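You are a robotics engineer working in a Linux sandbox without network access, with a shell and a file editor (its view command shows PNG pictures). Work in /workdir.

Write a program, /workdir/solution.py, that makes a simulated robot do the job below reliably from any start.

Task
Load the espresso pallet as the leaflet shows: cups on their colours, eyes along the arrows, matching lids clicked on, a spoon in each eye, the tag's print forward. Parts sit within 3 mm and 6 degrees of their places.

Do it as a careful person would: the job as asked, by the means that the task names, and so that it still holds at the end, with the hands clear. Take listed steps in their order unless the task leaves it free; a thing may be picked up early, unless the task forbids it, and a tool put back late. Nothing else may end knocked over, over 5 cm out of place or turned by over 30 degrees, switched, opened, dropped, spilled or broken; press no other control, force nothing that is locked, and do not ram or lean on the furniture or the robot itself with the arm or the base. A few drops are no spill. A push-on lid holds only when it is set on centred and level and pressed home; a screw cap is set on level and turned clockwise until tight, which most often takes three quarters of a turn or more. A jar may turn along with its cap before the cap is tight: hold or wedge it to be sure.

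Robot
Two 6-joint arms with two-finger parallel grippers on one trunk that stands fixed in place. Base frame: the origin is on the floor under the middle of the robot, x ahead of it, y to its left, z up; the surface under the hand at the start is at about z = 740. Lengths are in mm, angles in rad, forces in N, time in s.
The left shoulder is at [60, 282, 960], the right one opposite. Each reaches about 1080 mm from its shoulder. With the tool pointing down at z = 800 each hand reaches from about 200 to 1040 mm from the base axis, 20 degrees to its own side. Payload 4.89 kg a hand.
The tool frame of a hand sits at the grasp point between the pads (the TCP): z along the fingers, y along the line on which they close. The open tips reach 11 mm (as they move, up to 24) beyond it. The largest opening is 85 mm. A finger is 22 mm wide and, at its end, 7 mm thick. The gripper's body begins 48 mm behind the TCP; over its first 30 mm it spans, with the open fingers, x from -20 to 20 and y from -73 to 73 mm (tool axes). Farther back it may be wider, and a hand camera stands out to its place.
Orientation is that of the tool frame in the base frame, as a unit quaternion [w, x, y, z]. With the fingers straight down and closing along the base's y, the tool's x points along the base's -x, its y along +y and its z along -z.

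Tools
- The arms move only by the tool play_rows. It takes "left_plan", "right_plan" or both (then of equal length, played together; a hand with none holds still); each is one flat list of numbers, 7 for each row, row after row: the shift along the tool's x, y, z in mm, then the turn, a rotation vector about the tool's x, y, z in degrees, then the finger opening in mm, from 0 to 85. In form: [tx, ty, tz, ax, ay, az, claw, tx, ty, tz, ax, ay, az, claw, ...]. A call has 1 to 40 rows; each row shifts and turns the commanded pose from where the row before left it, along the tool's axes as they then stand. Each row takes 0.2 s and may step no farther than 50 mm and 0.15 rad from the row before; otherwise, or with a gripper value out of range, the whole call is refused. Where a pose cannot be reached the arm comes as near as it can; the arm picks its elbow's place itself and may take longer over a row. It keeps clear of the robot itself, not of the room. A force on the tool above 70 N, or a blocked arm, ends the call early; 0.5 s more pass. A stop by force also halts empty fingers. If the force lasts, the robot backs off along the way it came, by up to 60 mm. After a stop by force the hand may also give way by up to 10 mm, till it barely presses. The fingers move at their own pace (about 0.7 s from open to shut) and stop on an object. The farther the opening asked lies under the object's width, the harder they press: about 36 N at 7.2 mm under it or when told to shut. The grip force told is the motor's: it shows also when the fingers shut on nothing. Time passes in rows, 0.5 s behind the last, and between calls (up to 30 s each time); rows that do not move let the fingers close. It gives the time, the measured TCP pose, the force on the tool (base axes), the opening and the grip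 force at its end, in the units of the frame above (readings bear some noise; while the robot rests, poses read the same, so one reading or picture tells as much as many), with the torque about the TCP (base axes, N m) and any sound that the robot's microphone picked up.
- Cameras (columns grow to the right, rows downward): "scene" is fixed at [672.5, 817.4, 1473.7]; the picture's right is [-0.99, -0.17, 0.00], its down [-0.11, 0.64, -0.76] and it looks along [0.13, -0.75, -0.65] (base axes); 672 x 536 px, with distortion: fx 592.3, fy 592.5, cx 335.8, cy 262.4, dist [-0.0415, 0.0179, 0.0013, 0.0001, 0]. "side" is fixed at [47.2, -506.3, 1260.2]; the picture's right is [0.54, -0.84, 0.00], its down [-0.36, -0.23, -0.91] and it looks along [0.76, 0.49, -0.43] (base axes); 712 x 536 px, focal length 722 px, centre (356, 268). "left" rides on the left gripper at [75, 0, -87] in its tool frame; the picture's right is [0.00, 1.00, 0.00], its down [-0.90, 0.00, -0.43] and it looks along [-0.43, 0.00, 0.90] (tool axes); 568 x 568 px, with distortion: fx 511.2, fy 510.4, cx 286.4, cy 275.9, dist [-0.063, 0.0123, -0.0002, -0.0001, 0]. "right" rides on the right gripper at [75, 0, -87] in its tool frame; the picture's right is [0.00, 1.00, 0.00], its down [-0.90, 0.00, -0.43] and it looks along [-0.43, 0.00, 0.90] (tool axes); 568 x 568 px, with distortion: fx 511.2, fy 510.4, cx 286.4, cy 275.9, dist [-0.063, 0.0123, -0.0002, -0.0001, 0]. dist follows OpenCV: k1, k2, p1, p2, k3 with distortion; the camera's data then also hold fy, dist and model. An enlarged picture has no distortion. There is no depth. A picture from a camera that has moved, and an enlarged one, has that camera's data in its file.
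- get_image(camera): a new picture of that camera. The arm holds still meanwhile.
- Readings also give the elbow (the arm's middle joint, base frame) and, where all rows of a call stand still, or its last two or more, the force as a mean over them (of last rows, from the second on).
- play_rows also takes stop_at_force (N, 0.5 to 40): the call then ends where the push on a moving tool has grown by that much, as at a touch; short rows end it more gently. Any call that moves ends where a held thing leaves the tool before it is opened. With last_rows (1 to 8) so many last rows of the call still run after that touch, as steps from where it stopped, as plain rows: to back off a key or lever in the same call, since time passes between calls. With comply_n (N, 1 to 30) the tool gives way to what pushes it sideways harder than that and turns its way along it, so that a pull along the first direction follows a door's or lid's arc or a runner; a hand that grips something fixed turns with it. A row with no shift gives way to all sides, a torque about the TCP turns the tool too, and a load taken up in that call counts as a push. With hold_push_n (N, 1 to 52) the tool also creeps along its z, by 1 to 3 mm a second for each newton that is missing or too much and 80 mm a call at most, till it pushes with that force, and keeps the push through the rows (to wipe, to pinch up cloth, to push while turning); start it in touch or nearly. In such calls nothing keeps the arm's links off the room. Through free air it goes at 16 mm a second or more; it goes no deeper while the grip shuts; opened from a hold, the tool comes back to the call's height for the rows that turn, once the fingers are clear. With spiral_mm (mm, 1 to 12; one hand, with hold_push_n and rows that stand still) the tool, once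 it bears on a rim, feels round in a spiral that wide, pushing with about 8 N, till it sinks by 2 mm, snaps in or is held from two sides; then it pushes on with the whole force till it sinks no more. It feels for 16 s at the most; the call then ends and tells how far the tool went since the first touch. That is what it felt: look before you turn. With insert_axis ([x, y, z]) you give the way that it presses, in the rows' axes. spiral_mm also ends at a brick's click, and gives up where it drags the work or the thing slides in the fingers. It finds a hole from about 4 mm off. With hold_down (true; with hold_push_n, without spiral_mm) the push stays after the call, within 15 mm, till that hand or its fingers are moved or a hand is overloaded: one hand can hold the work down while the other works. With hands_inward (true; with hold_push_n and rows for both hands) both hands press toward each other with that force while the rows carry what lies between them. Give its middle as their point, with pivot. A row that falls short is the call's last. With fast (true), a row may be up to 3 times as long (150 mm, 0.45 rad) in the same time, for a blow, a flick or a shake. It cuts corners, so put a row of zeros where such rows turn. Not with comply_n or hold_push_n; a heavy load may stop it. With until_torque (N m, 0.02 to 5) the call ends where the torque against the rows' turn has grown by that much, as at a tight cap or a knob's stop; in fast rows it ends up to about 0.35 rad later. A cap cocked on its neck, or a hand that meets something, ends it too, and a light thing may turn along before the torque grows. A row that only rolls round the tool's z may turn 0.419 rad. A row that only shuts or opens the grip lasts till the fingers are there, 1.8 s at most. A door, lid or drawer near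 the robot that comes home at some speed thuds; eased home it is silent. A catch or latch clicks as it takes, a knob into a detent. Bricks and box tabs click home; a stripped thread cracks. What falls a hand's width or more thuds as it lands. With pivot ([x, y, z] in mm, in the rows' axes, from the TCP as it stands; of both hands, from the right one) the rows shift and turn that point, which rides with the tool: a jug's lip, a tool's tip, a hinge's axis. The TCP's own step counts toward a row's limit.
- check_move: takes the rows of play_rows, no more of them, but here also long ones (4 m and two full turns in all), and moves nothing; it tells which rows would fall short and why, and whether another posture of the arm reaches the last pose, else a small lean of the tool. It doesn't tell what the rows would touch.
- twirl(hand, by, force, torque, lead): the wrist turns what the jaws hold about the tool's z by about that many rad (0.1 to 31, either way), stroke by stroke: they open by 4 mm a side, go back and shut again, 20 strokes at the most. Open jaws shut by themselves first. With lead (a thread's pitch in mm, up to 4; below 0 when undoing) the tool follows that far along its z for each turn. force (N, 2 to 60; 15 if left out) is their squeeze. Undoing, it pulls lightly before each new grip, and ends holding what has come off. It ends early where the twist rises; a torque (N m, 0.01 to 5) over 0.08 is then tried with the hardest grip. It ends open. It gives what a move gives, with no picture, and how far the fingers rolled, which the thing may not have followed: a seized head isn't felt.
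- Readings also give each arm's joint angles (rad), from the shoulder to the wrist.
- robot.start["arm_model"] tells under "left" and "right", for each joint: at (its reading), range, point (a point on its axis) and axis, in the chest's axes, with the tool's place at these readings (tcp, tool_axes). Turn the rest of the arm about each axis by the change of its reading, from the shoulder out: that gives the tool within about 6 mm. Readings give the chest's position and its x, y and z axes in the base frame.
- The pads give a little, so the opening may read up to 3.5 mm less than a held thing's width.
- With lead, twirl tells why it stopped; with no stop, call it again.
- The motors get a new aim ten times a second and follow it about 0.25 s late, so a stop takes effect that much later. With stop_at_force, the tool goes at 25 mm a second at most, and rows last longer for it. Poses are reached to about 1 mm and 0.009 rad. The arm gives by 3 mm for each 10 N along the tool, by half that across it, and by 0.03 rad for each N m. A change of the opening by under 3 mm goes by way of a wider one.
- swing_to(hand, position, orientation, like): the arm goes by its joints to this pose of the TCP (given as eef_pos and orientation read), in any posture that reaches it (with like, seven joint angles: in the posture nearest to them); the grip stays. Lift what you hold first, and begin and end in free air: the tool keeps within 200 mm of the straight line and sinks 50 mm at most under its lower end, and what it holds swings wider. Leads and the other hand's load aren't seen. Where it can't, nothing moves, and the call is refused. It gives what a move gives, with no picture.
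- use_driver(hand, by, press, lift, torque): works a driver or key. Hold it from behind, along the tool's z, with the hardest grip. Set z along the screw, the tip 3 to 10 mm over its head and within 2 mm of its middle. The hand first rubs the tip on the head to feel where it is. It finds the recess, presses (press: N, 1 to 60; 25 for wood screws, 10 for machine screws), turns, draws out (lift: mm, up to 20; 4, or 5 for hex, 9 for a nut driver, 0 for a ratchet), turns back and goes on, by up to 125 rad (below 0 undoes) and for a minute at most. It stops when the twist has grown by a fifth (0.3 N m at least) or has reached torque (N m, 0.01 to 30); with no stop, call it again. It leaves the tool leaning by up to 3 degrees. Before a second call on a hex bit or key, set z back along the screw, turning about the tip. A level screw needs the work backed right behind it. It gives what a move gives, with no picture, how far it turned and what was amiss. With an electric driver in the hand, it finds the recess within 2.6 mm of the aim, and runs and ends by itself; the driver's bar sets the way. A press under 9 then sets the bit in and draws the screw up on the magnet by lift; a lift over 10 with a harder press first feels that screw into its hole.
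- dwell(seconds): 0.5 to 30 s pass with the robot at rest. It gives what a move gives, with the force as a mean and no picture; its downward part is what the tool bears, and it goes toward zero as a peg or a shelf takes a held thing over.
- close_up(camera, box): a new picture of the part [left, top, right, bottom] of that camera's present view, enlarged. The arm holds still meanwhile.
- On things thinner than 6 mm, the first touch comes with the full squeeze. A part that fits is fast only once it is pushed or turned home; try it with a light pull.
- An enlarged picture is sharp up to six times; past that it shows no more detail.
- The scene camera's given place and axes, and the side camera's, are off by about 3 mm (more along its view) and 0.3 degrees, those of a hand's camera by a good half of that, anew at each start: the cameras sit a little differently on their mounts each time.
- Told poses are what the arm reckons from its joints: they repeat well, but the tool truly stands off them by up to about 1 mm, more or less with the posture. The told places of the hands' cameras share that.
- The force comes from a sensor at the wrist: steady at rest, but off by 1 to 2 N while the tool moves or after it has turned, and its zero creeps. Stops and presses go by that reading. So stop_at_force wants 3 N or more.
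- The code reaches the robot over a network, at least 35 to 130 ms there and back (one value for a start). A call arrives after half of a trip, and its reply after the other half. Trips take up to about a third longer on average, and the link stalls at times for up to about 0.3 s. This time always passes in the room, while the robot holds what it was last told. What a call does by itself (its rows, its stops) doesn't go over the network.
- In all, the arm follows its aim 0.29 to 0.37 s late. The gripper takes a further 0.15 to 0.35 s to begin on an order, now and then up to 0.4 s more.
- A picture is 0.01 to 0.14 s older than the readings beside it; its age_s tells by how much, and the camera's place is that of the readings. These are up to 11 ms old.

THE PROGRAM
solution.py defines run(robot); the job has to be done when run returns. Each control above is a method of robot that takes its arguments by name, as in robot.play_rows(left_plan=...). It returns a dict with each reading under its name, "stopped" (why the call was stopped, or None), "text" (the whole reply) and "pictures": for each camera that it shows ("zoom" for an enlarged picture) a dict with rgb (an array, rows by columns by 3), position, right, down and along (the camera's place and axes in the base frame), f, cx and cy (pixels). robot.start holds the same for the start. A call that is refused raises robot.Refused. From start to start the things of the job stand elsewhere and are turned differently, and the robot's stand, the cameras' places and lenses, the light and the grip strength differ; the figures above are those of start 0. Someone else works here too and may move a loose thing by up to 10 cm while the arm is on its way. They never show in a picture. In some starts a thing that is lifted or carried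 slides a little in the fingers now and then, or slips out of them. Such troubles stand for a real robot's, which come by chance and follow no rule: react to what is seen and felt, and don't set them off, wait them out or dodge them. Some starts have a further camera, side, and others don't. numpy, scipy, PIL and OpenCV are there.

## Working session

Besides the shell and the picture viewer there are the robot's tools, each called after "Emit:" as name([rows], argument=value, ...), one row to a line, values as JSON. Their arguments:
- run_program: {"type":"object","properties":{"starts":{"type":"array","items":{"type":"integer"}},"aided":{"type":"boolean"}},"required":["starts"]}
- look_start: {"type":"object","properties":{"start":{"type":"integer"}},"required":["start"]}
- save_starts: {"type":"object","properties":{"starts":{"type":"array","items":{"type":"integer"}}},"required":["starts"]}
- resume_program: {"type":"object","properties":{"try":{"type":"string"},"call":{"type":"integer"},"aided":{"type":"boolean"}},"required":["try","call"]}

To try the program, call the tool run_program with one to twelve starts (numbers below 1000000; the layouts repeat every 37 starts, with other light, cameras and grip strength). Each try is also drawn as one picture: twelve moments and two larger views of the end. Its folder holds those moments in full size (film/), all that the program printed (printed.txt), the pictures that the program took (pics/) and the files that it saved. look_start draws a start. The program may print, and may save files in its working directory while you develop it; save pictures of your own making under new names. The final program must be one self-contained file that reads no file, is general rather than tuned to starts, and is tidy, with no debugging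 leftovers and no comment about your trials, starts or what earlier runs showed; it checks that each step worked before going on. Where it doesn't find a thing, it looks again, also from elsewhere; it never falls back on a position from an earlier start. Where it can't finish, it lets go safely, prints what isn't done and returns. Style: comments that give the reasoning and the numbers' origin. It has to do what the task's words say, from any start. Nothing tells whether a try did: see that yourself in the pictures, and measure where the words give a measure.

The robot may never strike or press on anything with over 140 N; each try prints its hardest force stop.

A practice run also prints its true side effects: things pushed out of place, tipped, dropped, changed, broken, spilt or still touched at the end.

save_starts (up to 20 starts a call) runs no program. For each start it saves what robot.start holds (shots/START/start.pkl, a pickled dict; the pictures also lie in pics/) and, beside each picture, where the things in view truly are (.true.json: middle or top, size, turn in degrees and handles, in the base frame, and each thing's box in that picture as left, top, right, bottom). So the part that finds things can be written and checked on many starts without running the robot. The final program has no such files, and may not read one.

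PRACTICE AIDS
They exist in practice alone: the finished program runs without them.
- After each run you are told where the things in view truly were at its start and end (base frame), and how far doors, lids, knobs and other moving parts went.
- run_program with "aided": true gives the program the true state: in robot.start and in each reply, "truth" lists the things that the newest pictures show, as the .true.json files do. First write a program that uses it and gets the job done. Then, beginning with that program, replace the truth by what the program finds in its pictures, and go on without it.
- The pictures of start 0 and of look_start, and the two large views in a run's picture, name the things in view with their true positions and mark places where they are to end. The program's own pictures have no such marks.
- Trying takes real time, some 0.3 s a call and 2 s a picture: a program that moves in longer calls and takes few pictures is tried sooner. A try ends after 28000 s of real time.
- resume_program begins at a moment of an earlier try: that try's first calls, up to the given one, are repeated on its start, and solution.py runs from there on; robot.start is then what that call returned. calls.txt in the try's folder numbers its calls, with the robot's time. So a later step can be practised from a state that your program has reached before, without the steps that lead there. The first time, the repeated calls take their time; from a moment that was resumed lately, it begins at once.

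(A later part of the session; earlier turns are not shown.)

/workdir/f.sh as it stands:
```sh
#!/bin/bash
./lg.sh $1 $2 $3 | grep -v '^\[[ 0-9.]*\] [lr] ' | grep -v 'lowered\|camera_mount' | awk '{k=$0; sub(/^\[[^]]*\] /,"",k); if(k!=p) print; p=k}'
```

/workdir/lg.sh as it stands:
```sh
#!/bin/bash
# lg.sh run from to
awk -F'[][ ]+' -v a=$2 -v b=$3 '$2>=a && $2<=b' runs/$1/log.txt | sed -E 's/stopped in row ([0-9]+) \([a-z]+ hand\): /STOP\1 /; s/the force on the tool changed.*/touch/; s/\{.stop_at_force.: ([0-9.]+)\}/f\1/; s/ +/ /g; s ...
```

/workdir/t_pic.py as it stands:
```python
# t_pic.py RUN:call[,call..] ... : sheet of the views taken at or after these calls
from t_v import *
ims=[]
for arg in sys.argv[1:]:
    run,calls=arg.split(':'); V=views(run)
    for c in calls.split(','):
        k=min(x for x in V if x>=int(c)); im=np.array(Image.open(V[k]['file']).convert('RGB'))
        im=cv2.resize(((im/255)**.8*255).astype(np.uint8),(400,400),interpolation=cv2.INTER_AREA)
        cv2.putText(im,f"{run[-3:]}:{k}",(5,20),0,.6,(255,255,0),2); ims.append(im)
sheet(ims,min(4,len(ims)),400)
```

View /workdir/v/a.png

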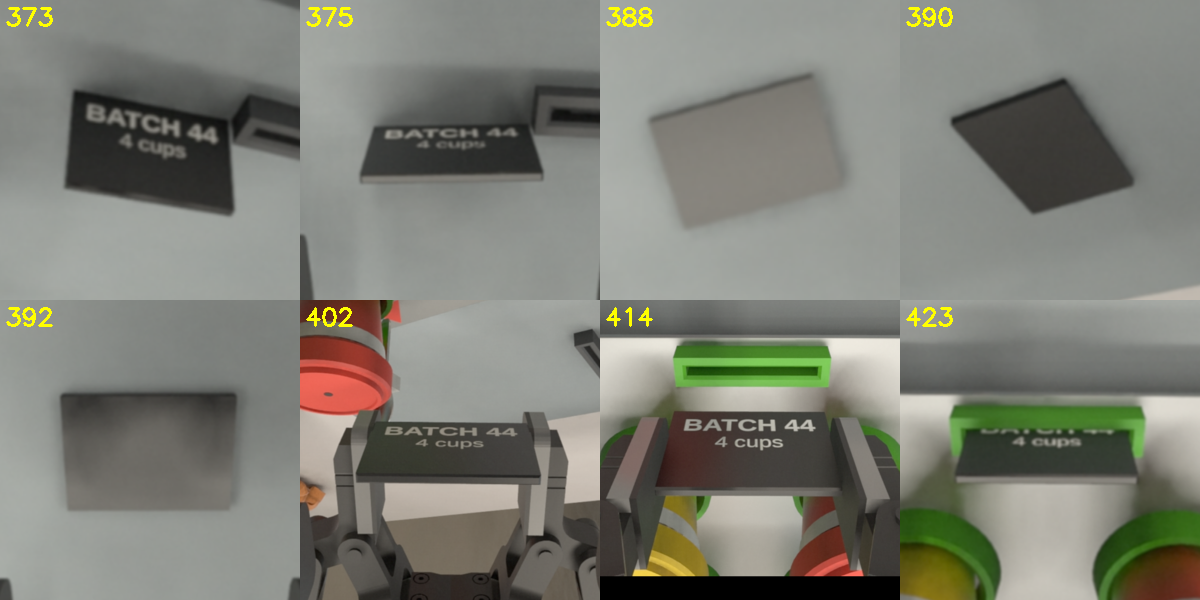

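```bash
cd /workdir && ./f.sh 033_start140 329 512 | grep -v "goal\|camera_mount" | cut -c1-175 | head -70; echo; ./f.sh 033_start137 395 415 | cut -c1-170; ./f.sh 033_start145 210 230 | cut -c1-170 | head -14; python t_pic.py 033_start137:399,402,404 033_start145:229 033_start140:351,376
```

```text
[329 766.4] PRINT red spoon: FORCED DROP row 2; trying again
[332 770.5] spot_fallen red spoon 0.79 [747.6 -190.2 752.5] h104.6 T91.2 | err [0.4 -0.4 1.7] yaw 179.6 trueT 88 cpu 12.7
[334 787.1] refind_fallen red spoon 0.20 [748.5 -189.5 750.1] h104.0 T91.5 | err [1.5 0. -0.8] yaw 179.0 trueT 88 cpu 0.5
[334 787.1] track red spoon False None share 0.23 misfit 
[336 790.1] spot_fallen red spoon 0.27 [785. -151.8 776.9] h171.9 T86.1 | err [35.5 14.3 29.3] yaw -113.1 trueT 88 cpu 14.1
[338 809.9] spot_fallen red spoon 0.37 [744.2 -185.1 755.9] h95.2 T100.4 | err [-2.5 -2. -0.4] yaw 170.2 trueT 88 cpu 13.8
[340 826.5] refind_fallen red spoon 0.49 [745.7 -191.3 754.5] h105.0 T96.2 | err [-1.8 -1. 0.7] yaw -180.0 trueT 88 cpu 0.5
[340 826.5] track red spoon True [745.7 -191.3 754.5] h105.0 T96.2 share 0.50 | err [-1.8 -1. 0.7] yaw -180.0 trueT 88 misfit 
[340 826.5] plan_floor_grip ('right', array([0., 0., 57.]), array([1., 0., 0.]), 19, 4, 0, 0) cpu 2.4
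[342 832.5] refind_fallen red spoon 0.43 [751.4 -189.4 751.2] h104.3 T96.3 | err [4. 0.5 -2.6] yaw 179.3 trueT 88 cpu 0.6
[342 832.5] track red spoon True [751.4 -189.4 751.2] h104.3 T96.3 share 0.36 | err [4. 0.5 -2.6] yaw 179.3 trueT 88 misfit 
[348 841.1] hold red spoon moved [0.4 -0.1 -1.5] [-0. -0.4 -0.3] share 0.94 | err [3.8 -0. -1.2] yaw 178.7 trueT 88
[348 841.1] plan_meeting [733.3 12.8 925.7] h-105.6 T132.1 cpu 0.0
[352 852.3] see_offered share 0.54 moved [0.5 1.3 -0.2] h2.4 T0.2 | err [1.5 2.1 1.8] yaw -178.6 trueT 40 cpu 0.1
[358 860.0] PRINT red spoon: the other hand met something; trying again
[359 860.0] hold red spoon moved [-0.1 -0.6 1.3] [0.3 0.2 0.2] share 0.94 | err [1.9 2.8 2. ] yaw -179.0 trueT 40
[359 860.0] plan_meeting [733.3 12.8 925.7] h-105.5 T132.0 cpu 0.0
[364 871.3] see_offered share 0.51 moved [1.2 -3.3 0.2] h-1.0 T6.0 | err [0.8 2.5 2. ] yaw 179.7 trueT 40 cpu 0.1
[370 879.2] PRINT red spoon: the other hand met something; trying again
[371 879.2] hold red spoon moved [2.8 -0.7 -0.7] [-0.5 1.4 -1. ] share 0.93 | err [1.2 0.3 0.2] yaw -179.3 trueT 40
[371 879.2] plan_meeting [734.7 16.5 927. ] h-120.5 T134.2 cpu 0.0
[376 891.0] see_offered share 0.71 moved [1.8 -1.3 -0.1] h175.0 T2.7 | err [-1.1 0.2 0.7] yaw -3.0 trueT 43 cpu 0.1
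[378 894.1] PRINT red spoon: it isn't held out as it seemed; trying again
[379 894.1] hold red spoon moved [-0.3 -2. -0.4] [-0.3 -2.2 0.2] share 0.86 | err [0.7 -0.7 1.5] yaw -2.9 trueT 43
[379 894.1] plan_meeting [735.6 18.1 926.2] h-120.6 T136.7 cpu 0.0
[384 906.7] see_offered share 0.90 moved [-0.1 -1. -0.7] h1.3 T1.4 | err [0.1 -0.8 -0.2] yaw -1.3 trueT 45 cpu 0.1
[386 909.7] PRINT red spoon: it isn't held out as it seemed; trying again
[387 909.7] hold red spoon moved [-0.7 -0.8 0.5] [0.4 0.5 1.2] share 0.88 | err [1.3 -0.1 0.6] yaw -2.3 trueT 45
[387 909.7] plan_meeting [735.3 17.7 926.4] h-120.5 T135.9 cpu 0.0
[392 921.9] see_offered share 0.81 moved [0.5 0.5 -0.8] h-0.3 T1.6 | err [0.2 -0.6 -0.2] yaw -1.6 trueT 45 cpu 0.1
[394 924.9] PRINT red spoon: it isn't held out as it seemed; trying again
[395 924.9] hold red spoon moved [-0.8 -0.3 0.1] [-0.3 0.7 1.4] share 0.88 | err [0.5 -0.1 1.4] yaw -2.4 trueT 45
[395 924.9] plan_meeting [735.3 17.7 926.4] h-120.5 T136.0 cpu 0.0
[400 937.1] see_offered share 0.77 moved [0.1 -0.1 0.2] h1.4 T0.3 | err [0.9 -0.2 1.3] yaw -1.4 trueT 45 cpu 0.1
[406 944.5] PRINT red spoon: the other hand met something; trying again
[407 944.5] hold red spoon moved [0.2 -0. -0.1] [0.2 0.5 0.2] share 0.87 | err [1.2 -0.6 0.7] yaw -1.6 trueT 45
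[407 944.5] plan_meeting [735.4 17.9 926.2] h-120.4 T135.8 cpu 0.0
[412 956.6] see_offered share 0.82 moved [-0.4 0.9 -0.1] h0.4 T0.6 | err [0.7 -0.2 0.8] yaw -1.5 trueT 45 cpu 0.1
[418 964.3] PRINT red spoon: the other hand met something; trying again
[419 964.3] hold red spoon moved [-0.1 -0.3 -0.5] [0.1 0.6 -0.1] share 0.85 | err [1.2 0. 0.9] yaw -1.4 trueT 45
[419 964.3] plan_meeting [735.4 17.8 926.3] h-120.4 T135.8 cpu 0.0
[424 976.4] see_offered share 0.78 moved [-1.8 0.7 -0.6] h-0.1 T0.9 | err [-0.7 0.3 0.2] yaw -1.7 trueT 45 cpu 0.1
[428 982.2] PRINT red spoon: the other hand met something; trying again
[429 982.2] hold red spoon moved [-0.6 -1.5 -0.4] [-1.7 0.3 -0.4] share 0.88 | err [0.7 -0.2 1. ] yaw -0.2 trueT 45
[429 982.2] plan_meeting [735.6 18. 926.2] h-120.5 T136.1 cpu 0.0
[434 994.1] see_offered share 0.71 moved [-0.5 1. 0. ] h-179.5 T0.8 | err [-0. 0.1 1.2] yaw -180.0 trueT 45 cpu 0.1
[440 1001.6] PRINT red spoon: the other hand met something; trying again
[441 1001.6] hold red spoon moved [0.2 -0.5 0.5] [-0.2 4.8 -0. ] share 0.89 | err [1.7 -0.1 0.3] yaw -179.9 trueT 45
[441 1001.6] plan_meeting [734.6 16.4 927.1] h-120.4 T134.1 cpu 0.0
[446 1013.4] see_offered share 0.71 moved [0.3 0.9 -0.4] h177.0 T0.9 | err [0.1 -0.7 0.7] yaw -1.4 trueT 43 cpu 0.1
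[452 1021.2] PRINT red spoon: the other hand met something; trying again
[453 1021.2] hold red spoon moved [-0.4 -0.7 -0.1] [-1.2 -3.1 0.7] share 0.89 | err [0.3 -0.7 1.5] yaw -1.0 trueT 43
[453 1021.2] plan_meeting [735.6 18.2 926. ] h-120.5 T135.9 cpu 0.0
[458 1033.4] see_offered share 0.80 moved [-0.8 -2.7 -0.5] h3.0 T3.5 | err [-0.9 -1.6 1.1] yaw 1.2 trueT 45 cpu 0.1
[464 1041.0] PRINT red spoon: the other hand met something; trying again
[465 1041.0] hold red spoon moved [-0.6 -1. 0.5] [-0.6 -2.8 0.4] share 0.85 | err [0.4 -1.2 1.4] yaw 1.4 trueT 45
[465 1041.0] plan_meeting [735.6 18.1 926. ] h-120.4 T135.5 cpu 0.0
[467 1046.7] PRINT red spoon: the hand fell short of its pose; trying again
[468 1046.7] hold red spoon moved [-0.2 -0. 0.7] [0. -1.1 0. ] share 0.89 | err [0.5 -0.6 1. ] yaw 1.4 trueT 45
[468 1046.7] plan_meeting [735.4 17.8 926.3] h-120.4 T136.1 cpu 0.0
[472 1054.0] see_offered share 0.76 moved [-0.1 0.5 -0.4] h-178.1 T0.2 | err [0.8 -0.2 0.8] yaw -176.7 trueT 44 cpu 0.1
[478 1061.5] PRINT red spoon: the other hand met something; trying again
[479 1061.5] hold red spoon moved [-0.5 -0.1 1.4] [0.3 3.4 0. ] share 0.91 | err [1.7 1.2 0.2] yaw -177.0 trueT 44
[479 1061.5] plan_meeting [734.3 15.9 927.6] h-120.4 T134.5 cpu 0.0
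[484 1073.5] see_offered share 0.71 moved [0.3 0. 0.1] h-177.1 T0.7 | err [1.9 0.7 -0.8] yaw 4.6 trueT 43 cpu 0.1
[486 1076.5] PRINT red spoon: it isn't held out as it seemed; trying again
[487 1076.5] hold red spoon moved [-0.8 0.1 -0.4] [0.6 -3.8 -0.6] share 0.84 | err [1.5 1.4 0.4] yaw 4.9 trueT 43
[487 1076.5] plan_meeting [734.6 16.5 926.7] h-120.3 T136.3 cpu 0.0
[492 1088.8] see_offered share 0.63 moved [-1.5 -1.1 0.5] h179.0 T1.7 | err [1.1 0.7 1. ] yaw -177.0 trueT 44 cpu 0.1
[498 1096.2] PRINT red spoon: the other hand met something; trying again

[395 789.1] PRINT tag: FORCED DROP row 6; trying again
[399 794.8] spot_fallen tag 0.18 [751.9 -19.9 738.9] h178.3 T12.3 | err [-26.8 -129.7 -16.5] yaw 85.3 trueT 90 cpu 6.7
[401 804.6] track tag False None share 0.00 misfit 
[403 808.4] spot_fallen tag 0.26 [767. 102.3 770.3] h166.6 T3.8 | err [-7.1 -5.9 15.3] yaw 73.6 trueT 90 cpu 7.3
[405 821.2] spot_fallen tag 0.28 [747.6 -17.9 763.9] h2.9 T5.4 | err [-28.3 -125.4 8.8] yaw -90.1 trueT 90 cpu 7.5
[407 832.4] refind_fallen tag 0.05 [746.2 -31.5 751.6] h-2.2 T3.6 | err [-28. -139.7 -3.4] yaw -95.2 trueT 90 cpu 0.2
[407 832.4] track tag False None share 0.37 misfit 
[409 835.5] spot_fallen tag 0.10 [796.2 1.1 768.9] h-124.7 T97.5 | err [21.9 -90. -6.4] yaw 142.3 trueT 90 cpu 6.7
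[412 851.7] spot_fallen tag 0.17 [859.4 -132.4 751.1] h-25.2 T92.6 | err [84.3 -223.4 -22.7] yaw -118.2 trueT 90 cpu 6.6
[414 861.5] spot_fallen tag 0.19 [898. -122.9 767.5] h-169.0 T94.4 | err [132.9 -216.9 -6.9] yaw 98.0 trueT 90 cpu 6.1
[210 432.3] PRINT blue spoon: FORCED DROP row 14; trying again
[213 437.6] spot_fallen blue spoon 0.67 [684.5 135.2 750.3] h92.5 T94.4 | err [2.4 -0.9 -2.4] yaw -0.5 trueT 88 cpu 13.7
[215 454.4] refind_fallen blue spoon 0.37 [683.7 134.8 752.3] h94.6 T92.5 | err [1.5 0.4 0.8] yaw 1.6 trueT 88 cpu 0.6
[215 454.4] track blue spoon True [683.7 134.8 752.3] h94.6 T92.5 share 0.44 | err [1.5 0.4 0.8] yaw 1.6 trueT 88 misfit 
[215 454.4] plan_floor_grip ('left', array([0., 0., 13.]), array([1., 0., 0.]), 6, 0.9, 0, 0) cpu 0.5
[217 458.2] refind_fallen blue spoon 0.58 [682.9 134.8 755.7] h94.2 T95.4 | err [0.7 -0.1 2.4] yaw 1.2 trueT 88 cpu 0.6
[217 458.2] track blue spoon True [682.9 134.8 755.7] h94.2 T95.4 share 0.42 | err [0.7 -0.1 2.4] yaw 1.2 trueT 88 misfit 
[223 467.4] hold blue spoon moved [0.6 -0.2 -0.9] [-0.6 -0.7 -0.7] share 0.49 | err [0.4 -0.6 3.5] yaw 3.2 trueT 88
[223 467.4] plan_meeting [670.4 39.6 890.3] h118.9 T132.5 cpu 0.0
[224 472.5] PRINT blue spoon: STOP21 the held thing left the tool; the commanded pose is now the measured one; trying again
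[227 478.6] spot_fallen blue spoon 0.49 [705.5 -60.7 749.6] h-166.6 T85.6 | err [-1.2 1.1 2.3] yaw 179.4 trueT 88 cpu 15.2
[229 496.6] refind_fallen blue spoon 0.37 [706.6 -61.7 749.3] h-165.1 T91.2 | err [-0.3 0.2 -1.4] yaw -179.1 trueT 88 cpu 0.6
[229 496.6] track blue spoon True [706.6 -61.7 749.3] h-165.1 T91.2 share 0.43 | err [-0.3 0.2 -1.4] yaw -179.1 trueT 88 misfit 
[229 496.6] plan_floor_grip None cpu 0.5
```

View /workdir/v/a.png

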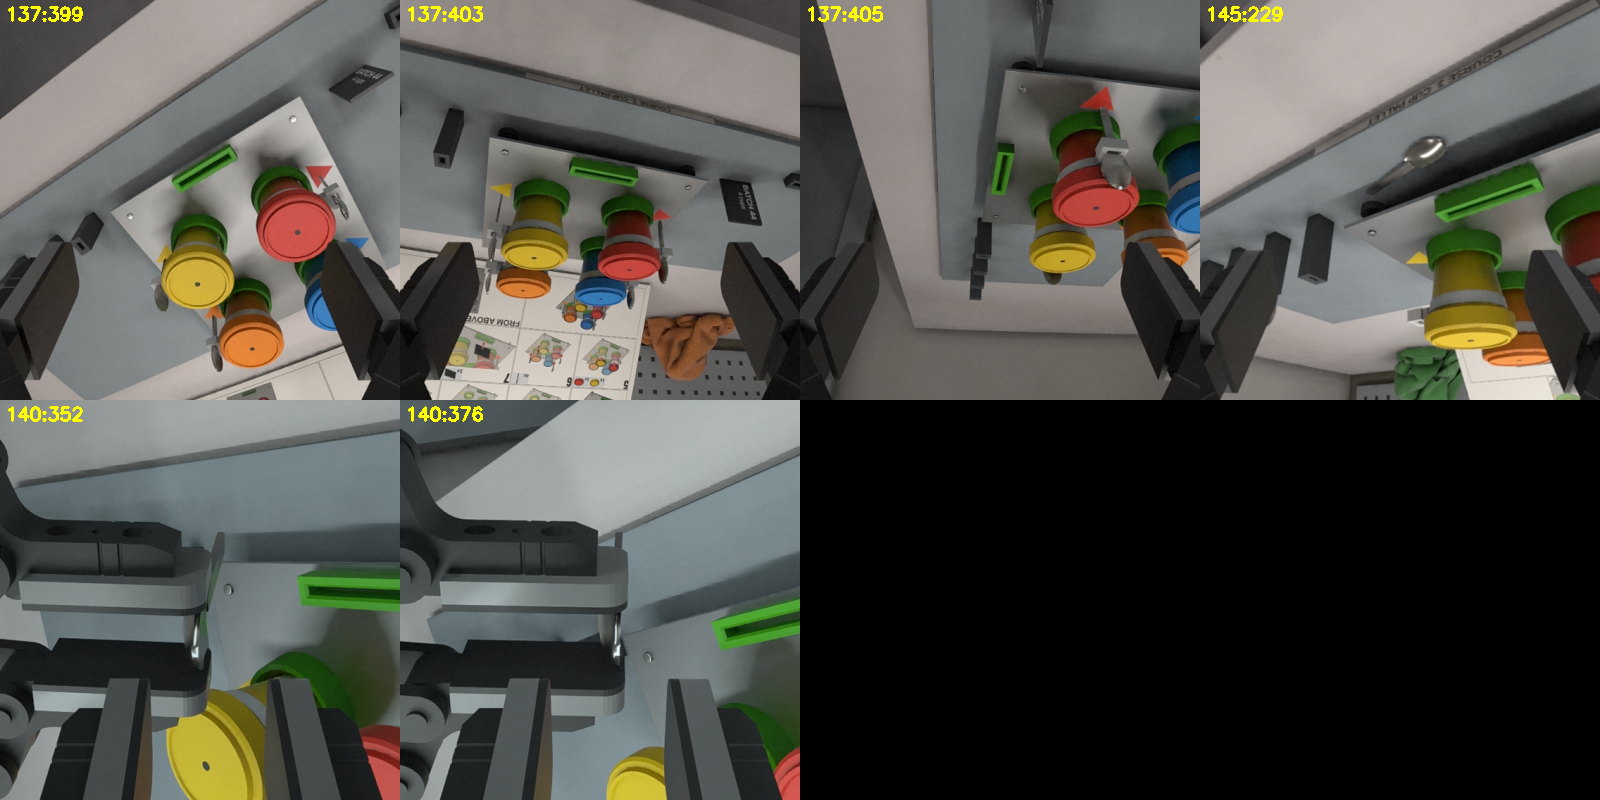

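```bash
cd /workdir && ./lg.sh 033_start140 498 520 | grep -v camera_mount | cut -c1-150; echo; ./lg.sh 033_start135 254 270 | grep -v "camera_mount\|goal" | cut -c1-150; grep -i "heard" runs/033_start140/log.txt runs/033_start135/log.txt | grep -v snap | cut -c1-60,150-300 | head
```

```text
[498 1096.2] l 6 c20.0 -> [799.2 120.2 1019. ] Tq [-6. 1. 0.] w 20.5 F [-0.1 0.3 -0.3] 
[498 1096.2] PRINT red spoon: the other hand met something; trying again
[499 1096.2] hold red spoon moved [1.4 -0.5 1.2] [0.6 2.1 -1.3] share 0.93 | err [1.8 0.7 -0.4] yaw -176.6 trueT 44
[499 1096.2] plan_meeting [734.3 15.9 927.7] h-120.4 T134.7 cpu 0.0
[500 1101.0] l 20 c20.0 -> [300.9 351.7 1036.4] Tq [-8. -6. 1.] w 20.5 F [0. 0.5 -0.4] 
[501 1102.1] r 2 c0.0 -> [732.7 14.4 925.3] Tq [-13. 0. -5.] w 18.9 F [-0.5 -0.3 1.8] 
[502 1106.8] l 20 c20.0 -> [789.2 108.1 1004.5] Tq [-6. -3. 5.] w 20.5 F [-0.5 0.4 -0.3] 
[503 1108.4] l 4 c20.0 -> [761.7 62.7 951. ] Tq [-13. 0. 5.] w 20.5 F [-0.1 1. -0.4] 
[504 1108.4] see_offered share 0.72 moved [0.1 -0.2 -0.2] h-0.1 T2.4 | err [0.3 0.2 0.4] yaw -176.2 trueT 43 cpu 0.1
[505 1109.6] l 2 c20.0 -> [754.9 54. 941.2] Tq [-9. 8. -4.] w 20.5 F [0.7 0.6 -0.3] 
[506 1110.5] l 1 c20.0 -> [754.9 52.8 941.3] Tq [-8. 2. 0.] w 20.5 F [-0.2 0.2 -0.6] 
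[507 1111.4] l 1 c20.0 -> [753.9 52.7 941.1] Tq [-13. 1. 5.] w 20.5 F [-0.3 0.5 -1. ] 
[508 1113.0] l 8 c20.0 f5 -> [751.4 48. 934.4] Tq [1. 0. -1.] w 20.5 F [0.3 0.4 0.7] STOP5 touch
[509 1114.0] l 1 c20.0 -> [751.4 48.1 934.5] Tq [6. 2. -4.] w 20.5 F [0.5 0.1 0.8] 
[510 1116.1] l 7 c20.0 -> [791.6 118.9 1021.4] Tq [8. -4. -1.] w 20.5 F [-0.1 -0.2 0.7] 
[510 1116.1] PRINT red spoon: the other hand met something; trying again
[510 1116.1] PRINT FAILED the red spoon can't be brought to its place
[511 1120.6] l 19 c20.0 -> [301.3 352.8 1034.7] Tq [0. 3. 3.] w 20.5 F [0.5 -0.1 0.8] 
[512 1124.6] r 16 c0.0 -> [934. -191.5 848. ] Tq [-14. -2. -4.] w 18.9 F [-0.8 -0.5 2.1] 
[513 1125.6] r 1 c0.0 -> [935.7 -187.2 832.5] Tq [-10. 0. 1.] w 18.9 F [-0.7 -0.8 2. ] 
[514 1128.1] r 9 c0.0 f4 -> [937.2 -188. 808.5] Tq [-6. 4. 0.] w 18.9 F [0.2 0.2 0.4] 
[514 1128.1] lowered: off [0.7 0. -0.4] lag before [-3.3 -2.7 -4.9]
[515 1129.6] r 1 c12.0 -> [937.2 -188. 808.4] Tq [-5. 2. -2.] w 18.9 F [0. 0.1 0.3] 
[516 1131.1] r 4 c12.0 -> [937.3 -187.9 862.7] Tq [10. -7. -6.] w 18.9 F [-0.3 -0.3 -1.2] 
[517 1136.1] r 21 c12.0 -> [327.9 -305.6 1037.7] Tq [-1. 16. -3.] w 18.9 F [0.9 0.2 -1.9] 
[517 1136.1] LOAD orange spoon
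[517 1136.1] PLAN orange spoon right final [921.9 -118.3 791. ] h0.0 T0.0 lean 10/10 cost 0.0
[518 1140.0] r 16 c20.0 -> [759.8 -266.5 875.8] Tq [3. 5. -1.] w 20.0 F [0.4 -0.2 -2.1] HEARD thud, thud
[519 1140.0] track orange spoon True [765.9 -265.7 752.4] h0.7 T0.4 share 0.86 | err [0.9 -0.9 0.4] yaw 0.7 trueT 0 misfit 
[520 1141.1] r 1 c20.0 -> [765.5 -266.9 868.1] Tq [-6. 7. -2.] w 20.0 F [0.6 0.3 -2.2] 

[254 495.2] hold red spoon moved [0. -0. 0.] [0. -0. 0.] share 0.88 | err [-1.5 -0.1 0.9] yaw -180.0 trueT 12
[255 496.3] r 1 c0.0 -> [771.7 -64.8 874.8] Tq [-4. 2. 1.] w 4.8 F [0.1 0.2 0.2] 
[256 497.2] r 1 c0.0 -> [771.9 -64.8 873.9] Tq [-2. 0. 0.] w 4.8 F [0. 0. 0.3] 
[257 498.1] r 1 c0.0 -> [771.2 -64.3 873.8] Tq [-4. 3. 0.] w 4.8 F [0.2 0.2 0.3] 
[258 500.5] r 8 c0.0 f7 -> [771. -64.8 866.8] Tq [4. 21. 0.] w 5.3 F [-2.3 -0.8 1.6] 
[258 500.5] lowered: off [-0.7 -0.1 0.8] lag before [-0.1 1.3 -0.2]
[259 502.1] r 10 c0.0 f11 -> [774. -64.8 859.1] Tq [5. -11. 0.] w 5.3 F [2. -0.2 0.2] STOP5 touch
[259 502.1] lowered: off [2.3 -0.1 32.1] lag before [-0.9 1.1 0.6]
[260 503.4] r 3 c0.0 -> [763.9 -64.3 877.3] Tq [0. -3. -1.] w 5.3 F [-0.3 0. 0. ] 
[261 503.4] hold red spoon moved [0. -0. -0.] [-0.1 0. 0. ] share 0.88 | err [-1.6 0.3 0.1] yaw -180.0 trueT 15
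[262 504.4] r 1 c0.0 -> [758.4 -64.6 874.4] Tq [5. 7. 0.] w 5.3 F [0.4 -0.3 0.1] 
[263 505.4] r 1 c0.0 -> [758.3 -64.4 873.2] Tq [4. 7. -1.] w 5.3 F [0.3 -0.2 0.5] 
[264 506.3] r 1 c0.0 -> [758.9 -65.3 874.3] Tq [0. 3. -2.] w 5.3 F [0.1 0.1 0. ] 
[265 508.8] r 9 c0.0 f7 -> [758.4 -64.5 865.5] Tq [-4. -1. 1.] w 4.8 F [-0.1 0.2 0.3] 
[265 508.8] lowered: off [-0.1 0.2 -0.4] lag before [0.8 1.5 0.6]
[266 511.6] r 10 c0.0 f11 -> [756.8 -64.3 829.9] Tq [6. 20. 1.] w 4.8 F [-4.3 -0.2 5.5] 
[266 511.6] lowered: off [-1.7 0.4 3. ] lag before [0.7 1.6 0.2]
[267 513.7] r 1 c12.0 -> [756.6 -64.4 829.8] Tq [4. 5. 1.] w 12.1 F [0.3 -0.3 0. ] HEARD thud
[268 515.3] r 4 c12.0 -> [758.8 -64.5 881.2] Tq [2. -3. -1.] w 12.1 F [-0.2 -0.2 -0.4] HEARD thud
[269 517.2] r 1 c70.0 -> [758.6 -64.6 881.1] Tq [5. -8. 1.] w 70.0 F [-0.5 -0.4 -0.4] 
[270 517.2] track red spoon False None share 0.30 misfit 
[270 517.2] PRINT red spoon: it isn't where it was put; trying again
runs/033_start140/log.txt:[166 328.7]    play r 7 claw 13.8 
runs/033_start140/log.txt:[518 1140.0]    play r 16 claw 20.
runs/033_start135/log.txt:[186 374.9]    play l 16 claw 13.8
runs/033_start135/log.txt:[267 513.7]    play r 1 claw 12.0 
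runs/033_start135/log.txt:[268 515.3]    play r 4 claw 12.0 
runs/033_start135/log.txt:[440 1651.6]    play r 6 claw 13.8
runs/033_start135/log.txt:[507 1790.7]    play r 7 claw 13.8
```

```bash
cd /workdir && ls && wc -l dev/*.py && cat build.sh bd.sh one.sh f.sh lg.sh
```

```text
__pycache__
bd.sh
build.sh
built.py
dev
dev_bak1
dev_bak2
e1.py
e2.py
e3.py
e4.py
e5.py
e6.py
e7.py
e8.py
f.sh
lg.sh
mk.py
o1.txt
o2.txt
one.sh
pics
runs
s1.py
s2.py
s2a.py
s2b.py
s3.py
s4.py
s5.py
shots
solution.py
start0
t_114.py
t_125.py
t_a.py
t_b.py
t_ba.py
t_bc.py
t_bl.py
t_c.py
t_d.py
t_dot.py
t_drop.py
t_e.py
t_env.py
t_ev.py
t_eye.py
t_f.py
t_fall.py
t_fall2.py
t_fg.py
t_fmc.py
t_fs.py
t_geo.py
t_h.py
t_hue.py
t_i.py
t_k.py
t_lay.py
t_lib.py
t_list.py
t_list2.py
t_m1.py
t_mc.py
t_mnt.py
t_mont.py
t_p.py
t_p20.py
t_pic.py
t_pk.py
t_r.py
t_r2.py
t_res.py
t_rt.py
t_s.py
t_slide.py
t_sp.py
t_sp2.py
t_sub.py
t_syaw.py
t_tag.py
t_tag2.py
t_tag3.py
t_tip.py
t_tip2.py
t_v.py
t_w.py
t_why.py
v
    98 dev/base0.py
   124 dev/debug.py
    24 dev/drops.py
   262 dev/p1_geometry.py
   378 dev/p2_vision.py
   167 dev/p3_bench.py
   448 dev/p4_finding.py
   462 dev/p5_planning.py
   728 dev/p6_acting.py
  2691 total
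#!/bin/bash
cd /workdir; cat dev/p[0-9]_*.py > solution.py; [ "$1" = final ] || cat dev/debug.py >> solution.py; python -m py_compile solution.py && wc -l solution.py
#!/bin/bash
# bd.sh seed count kinds
./build.sh; cat dev/drops.py >> solution.py; echo "DROP_SEED, DROP_COUNT, DROP_KINDS = $1, $2, '$3'.split()" >> solution.py; python -m py_compile solution.py
#!/bin/bash
# one.sh RUN CALL "part name"
cat > s5.py <<F
def test(job):
    for arm in job.arms.values():
        if arm.aim[2, 3] < 900: arm.play([within_reach(arm.side, raised(arm.aim, 40))])
    old = job.open_steps
    job.open_steps = lambda: [p for p in old() if str(p) == "$3"]
    job.load()
F
python mk.py $1 $2 s5.py
#!/bin/bash
./lg.sh $1 $2 $3 | grep -v '^\[[ 0-9.]*\] [lr] ' | grep -v 'lowered\|camera_mount' | awk '{k=$0; sub(/^\[[^]]*\] /,"",k); if(k!=p) print; p=k}'
#!/bin/bash
# lg.sh run from to
awk -F'[][ ]+' -v a=$2 -v b=$3 '$2>=a && $2<=b' runs/$1/log.txt | sed -E 's/stopped in row ([0-9]+) \([a-z]+ hand\): /STOP\1 /; s/the force on the tool changed.*/touch/; s/\{.stop_at_force.: ([0-9.]+)\}/f\1/; s/ +/ /g; s/\[ /[/g; s/claw /c/; s/ play//' | cut -c1-150
```

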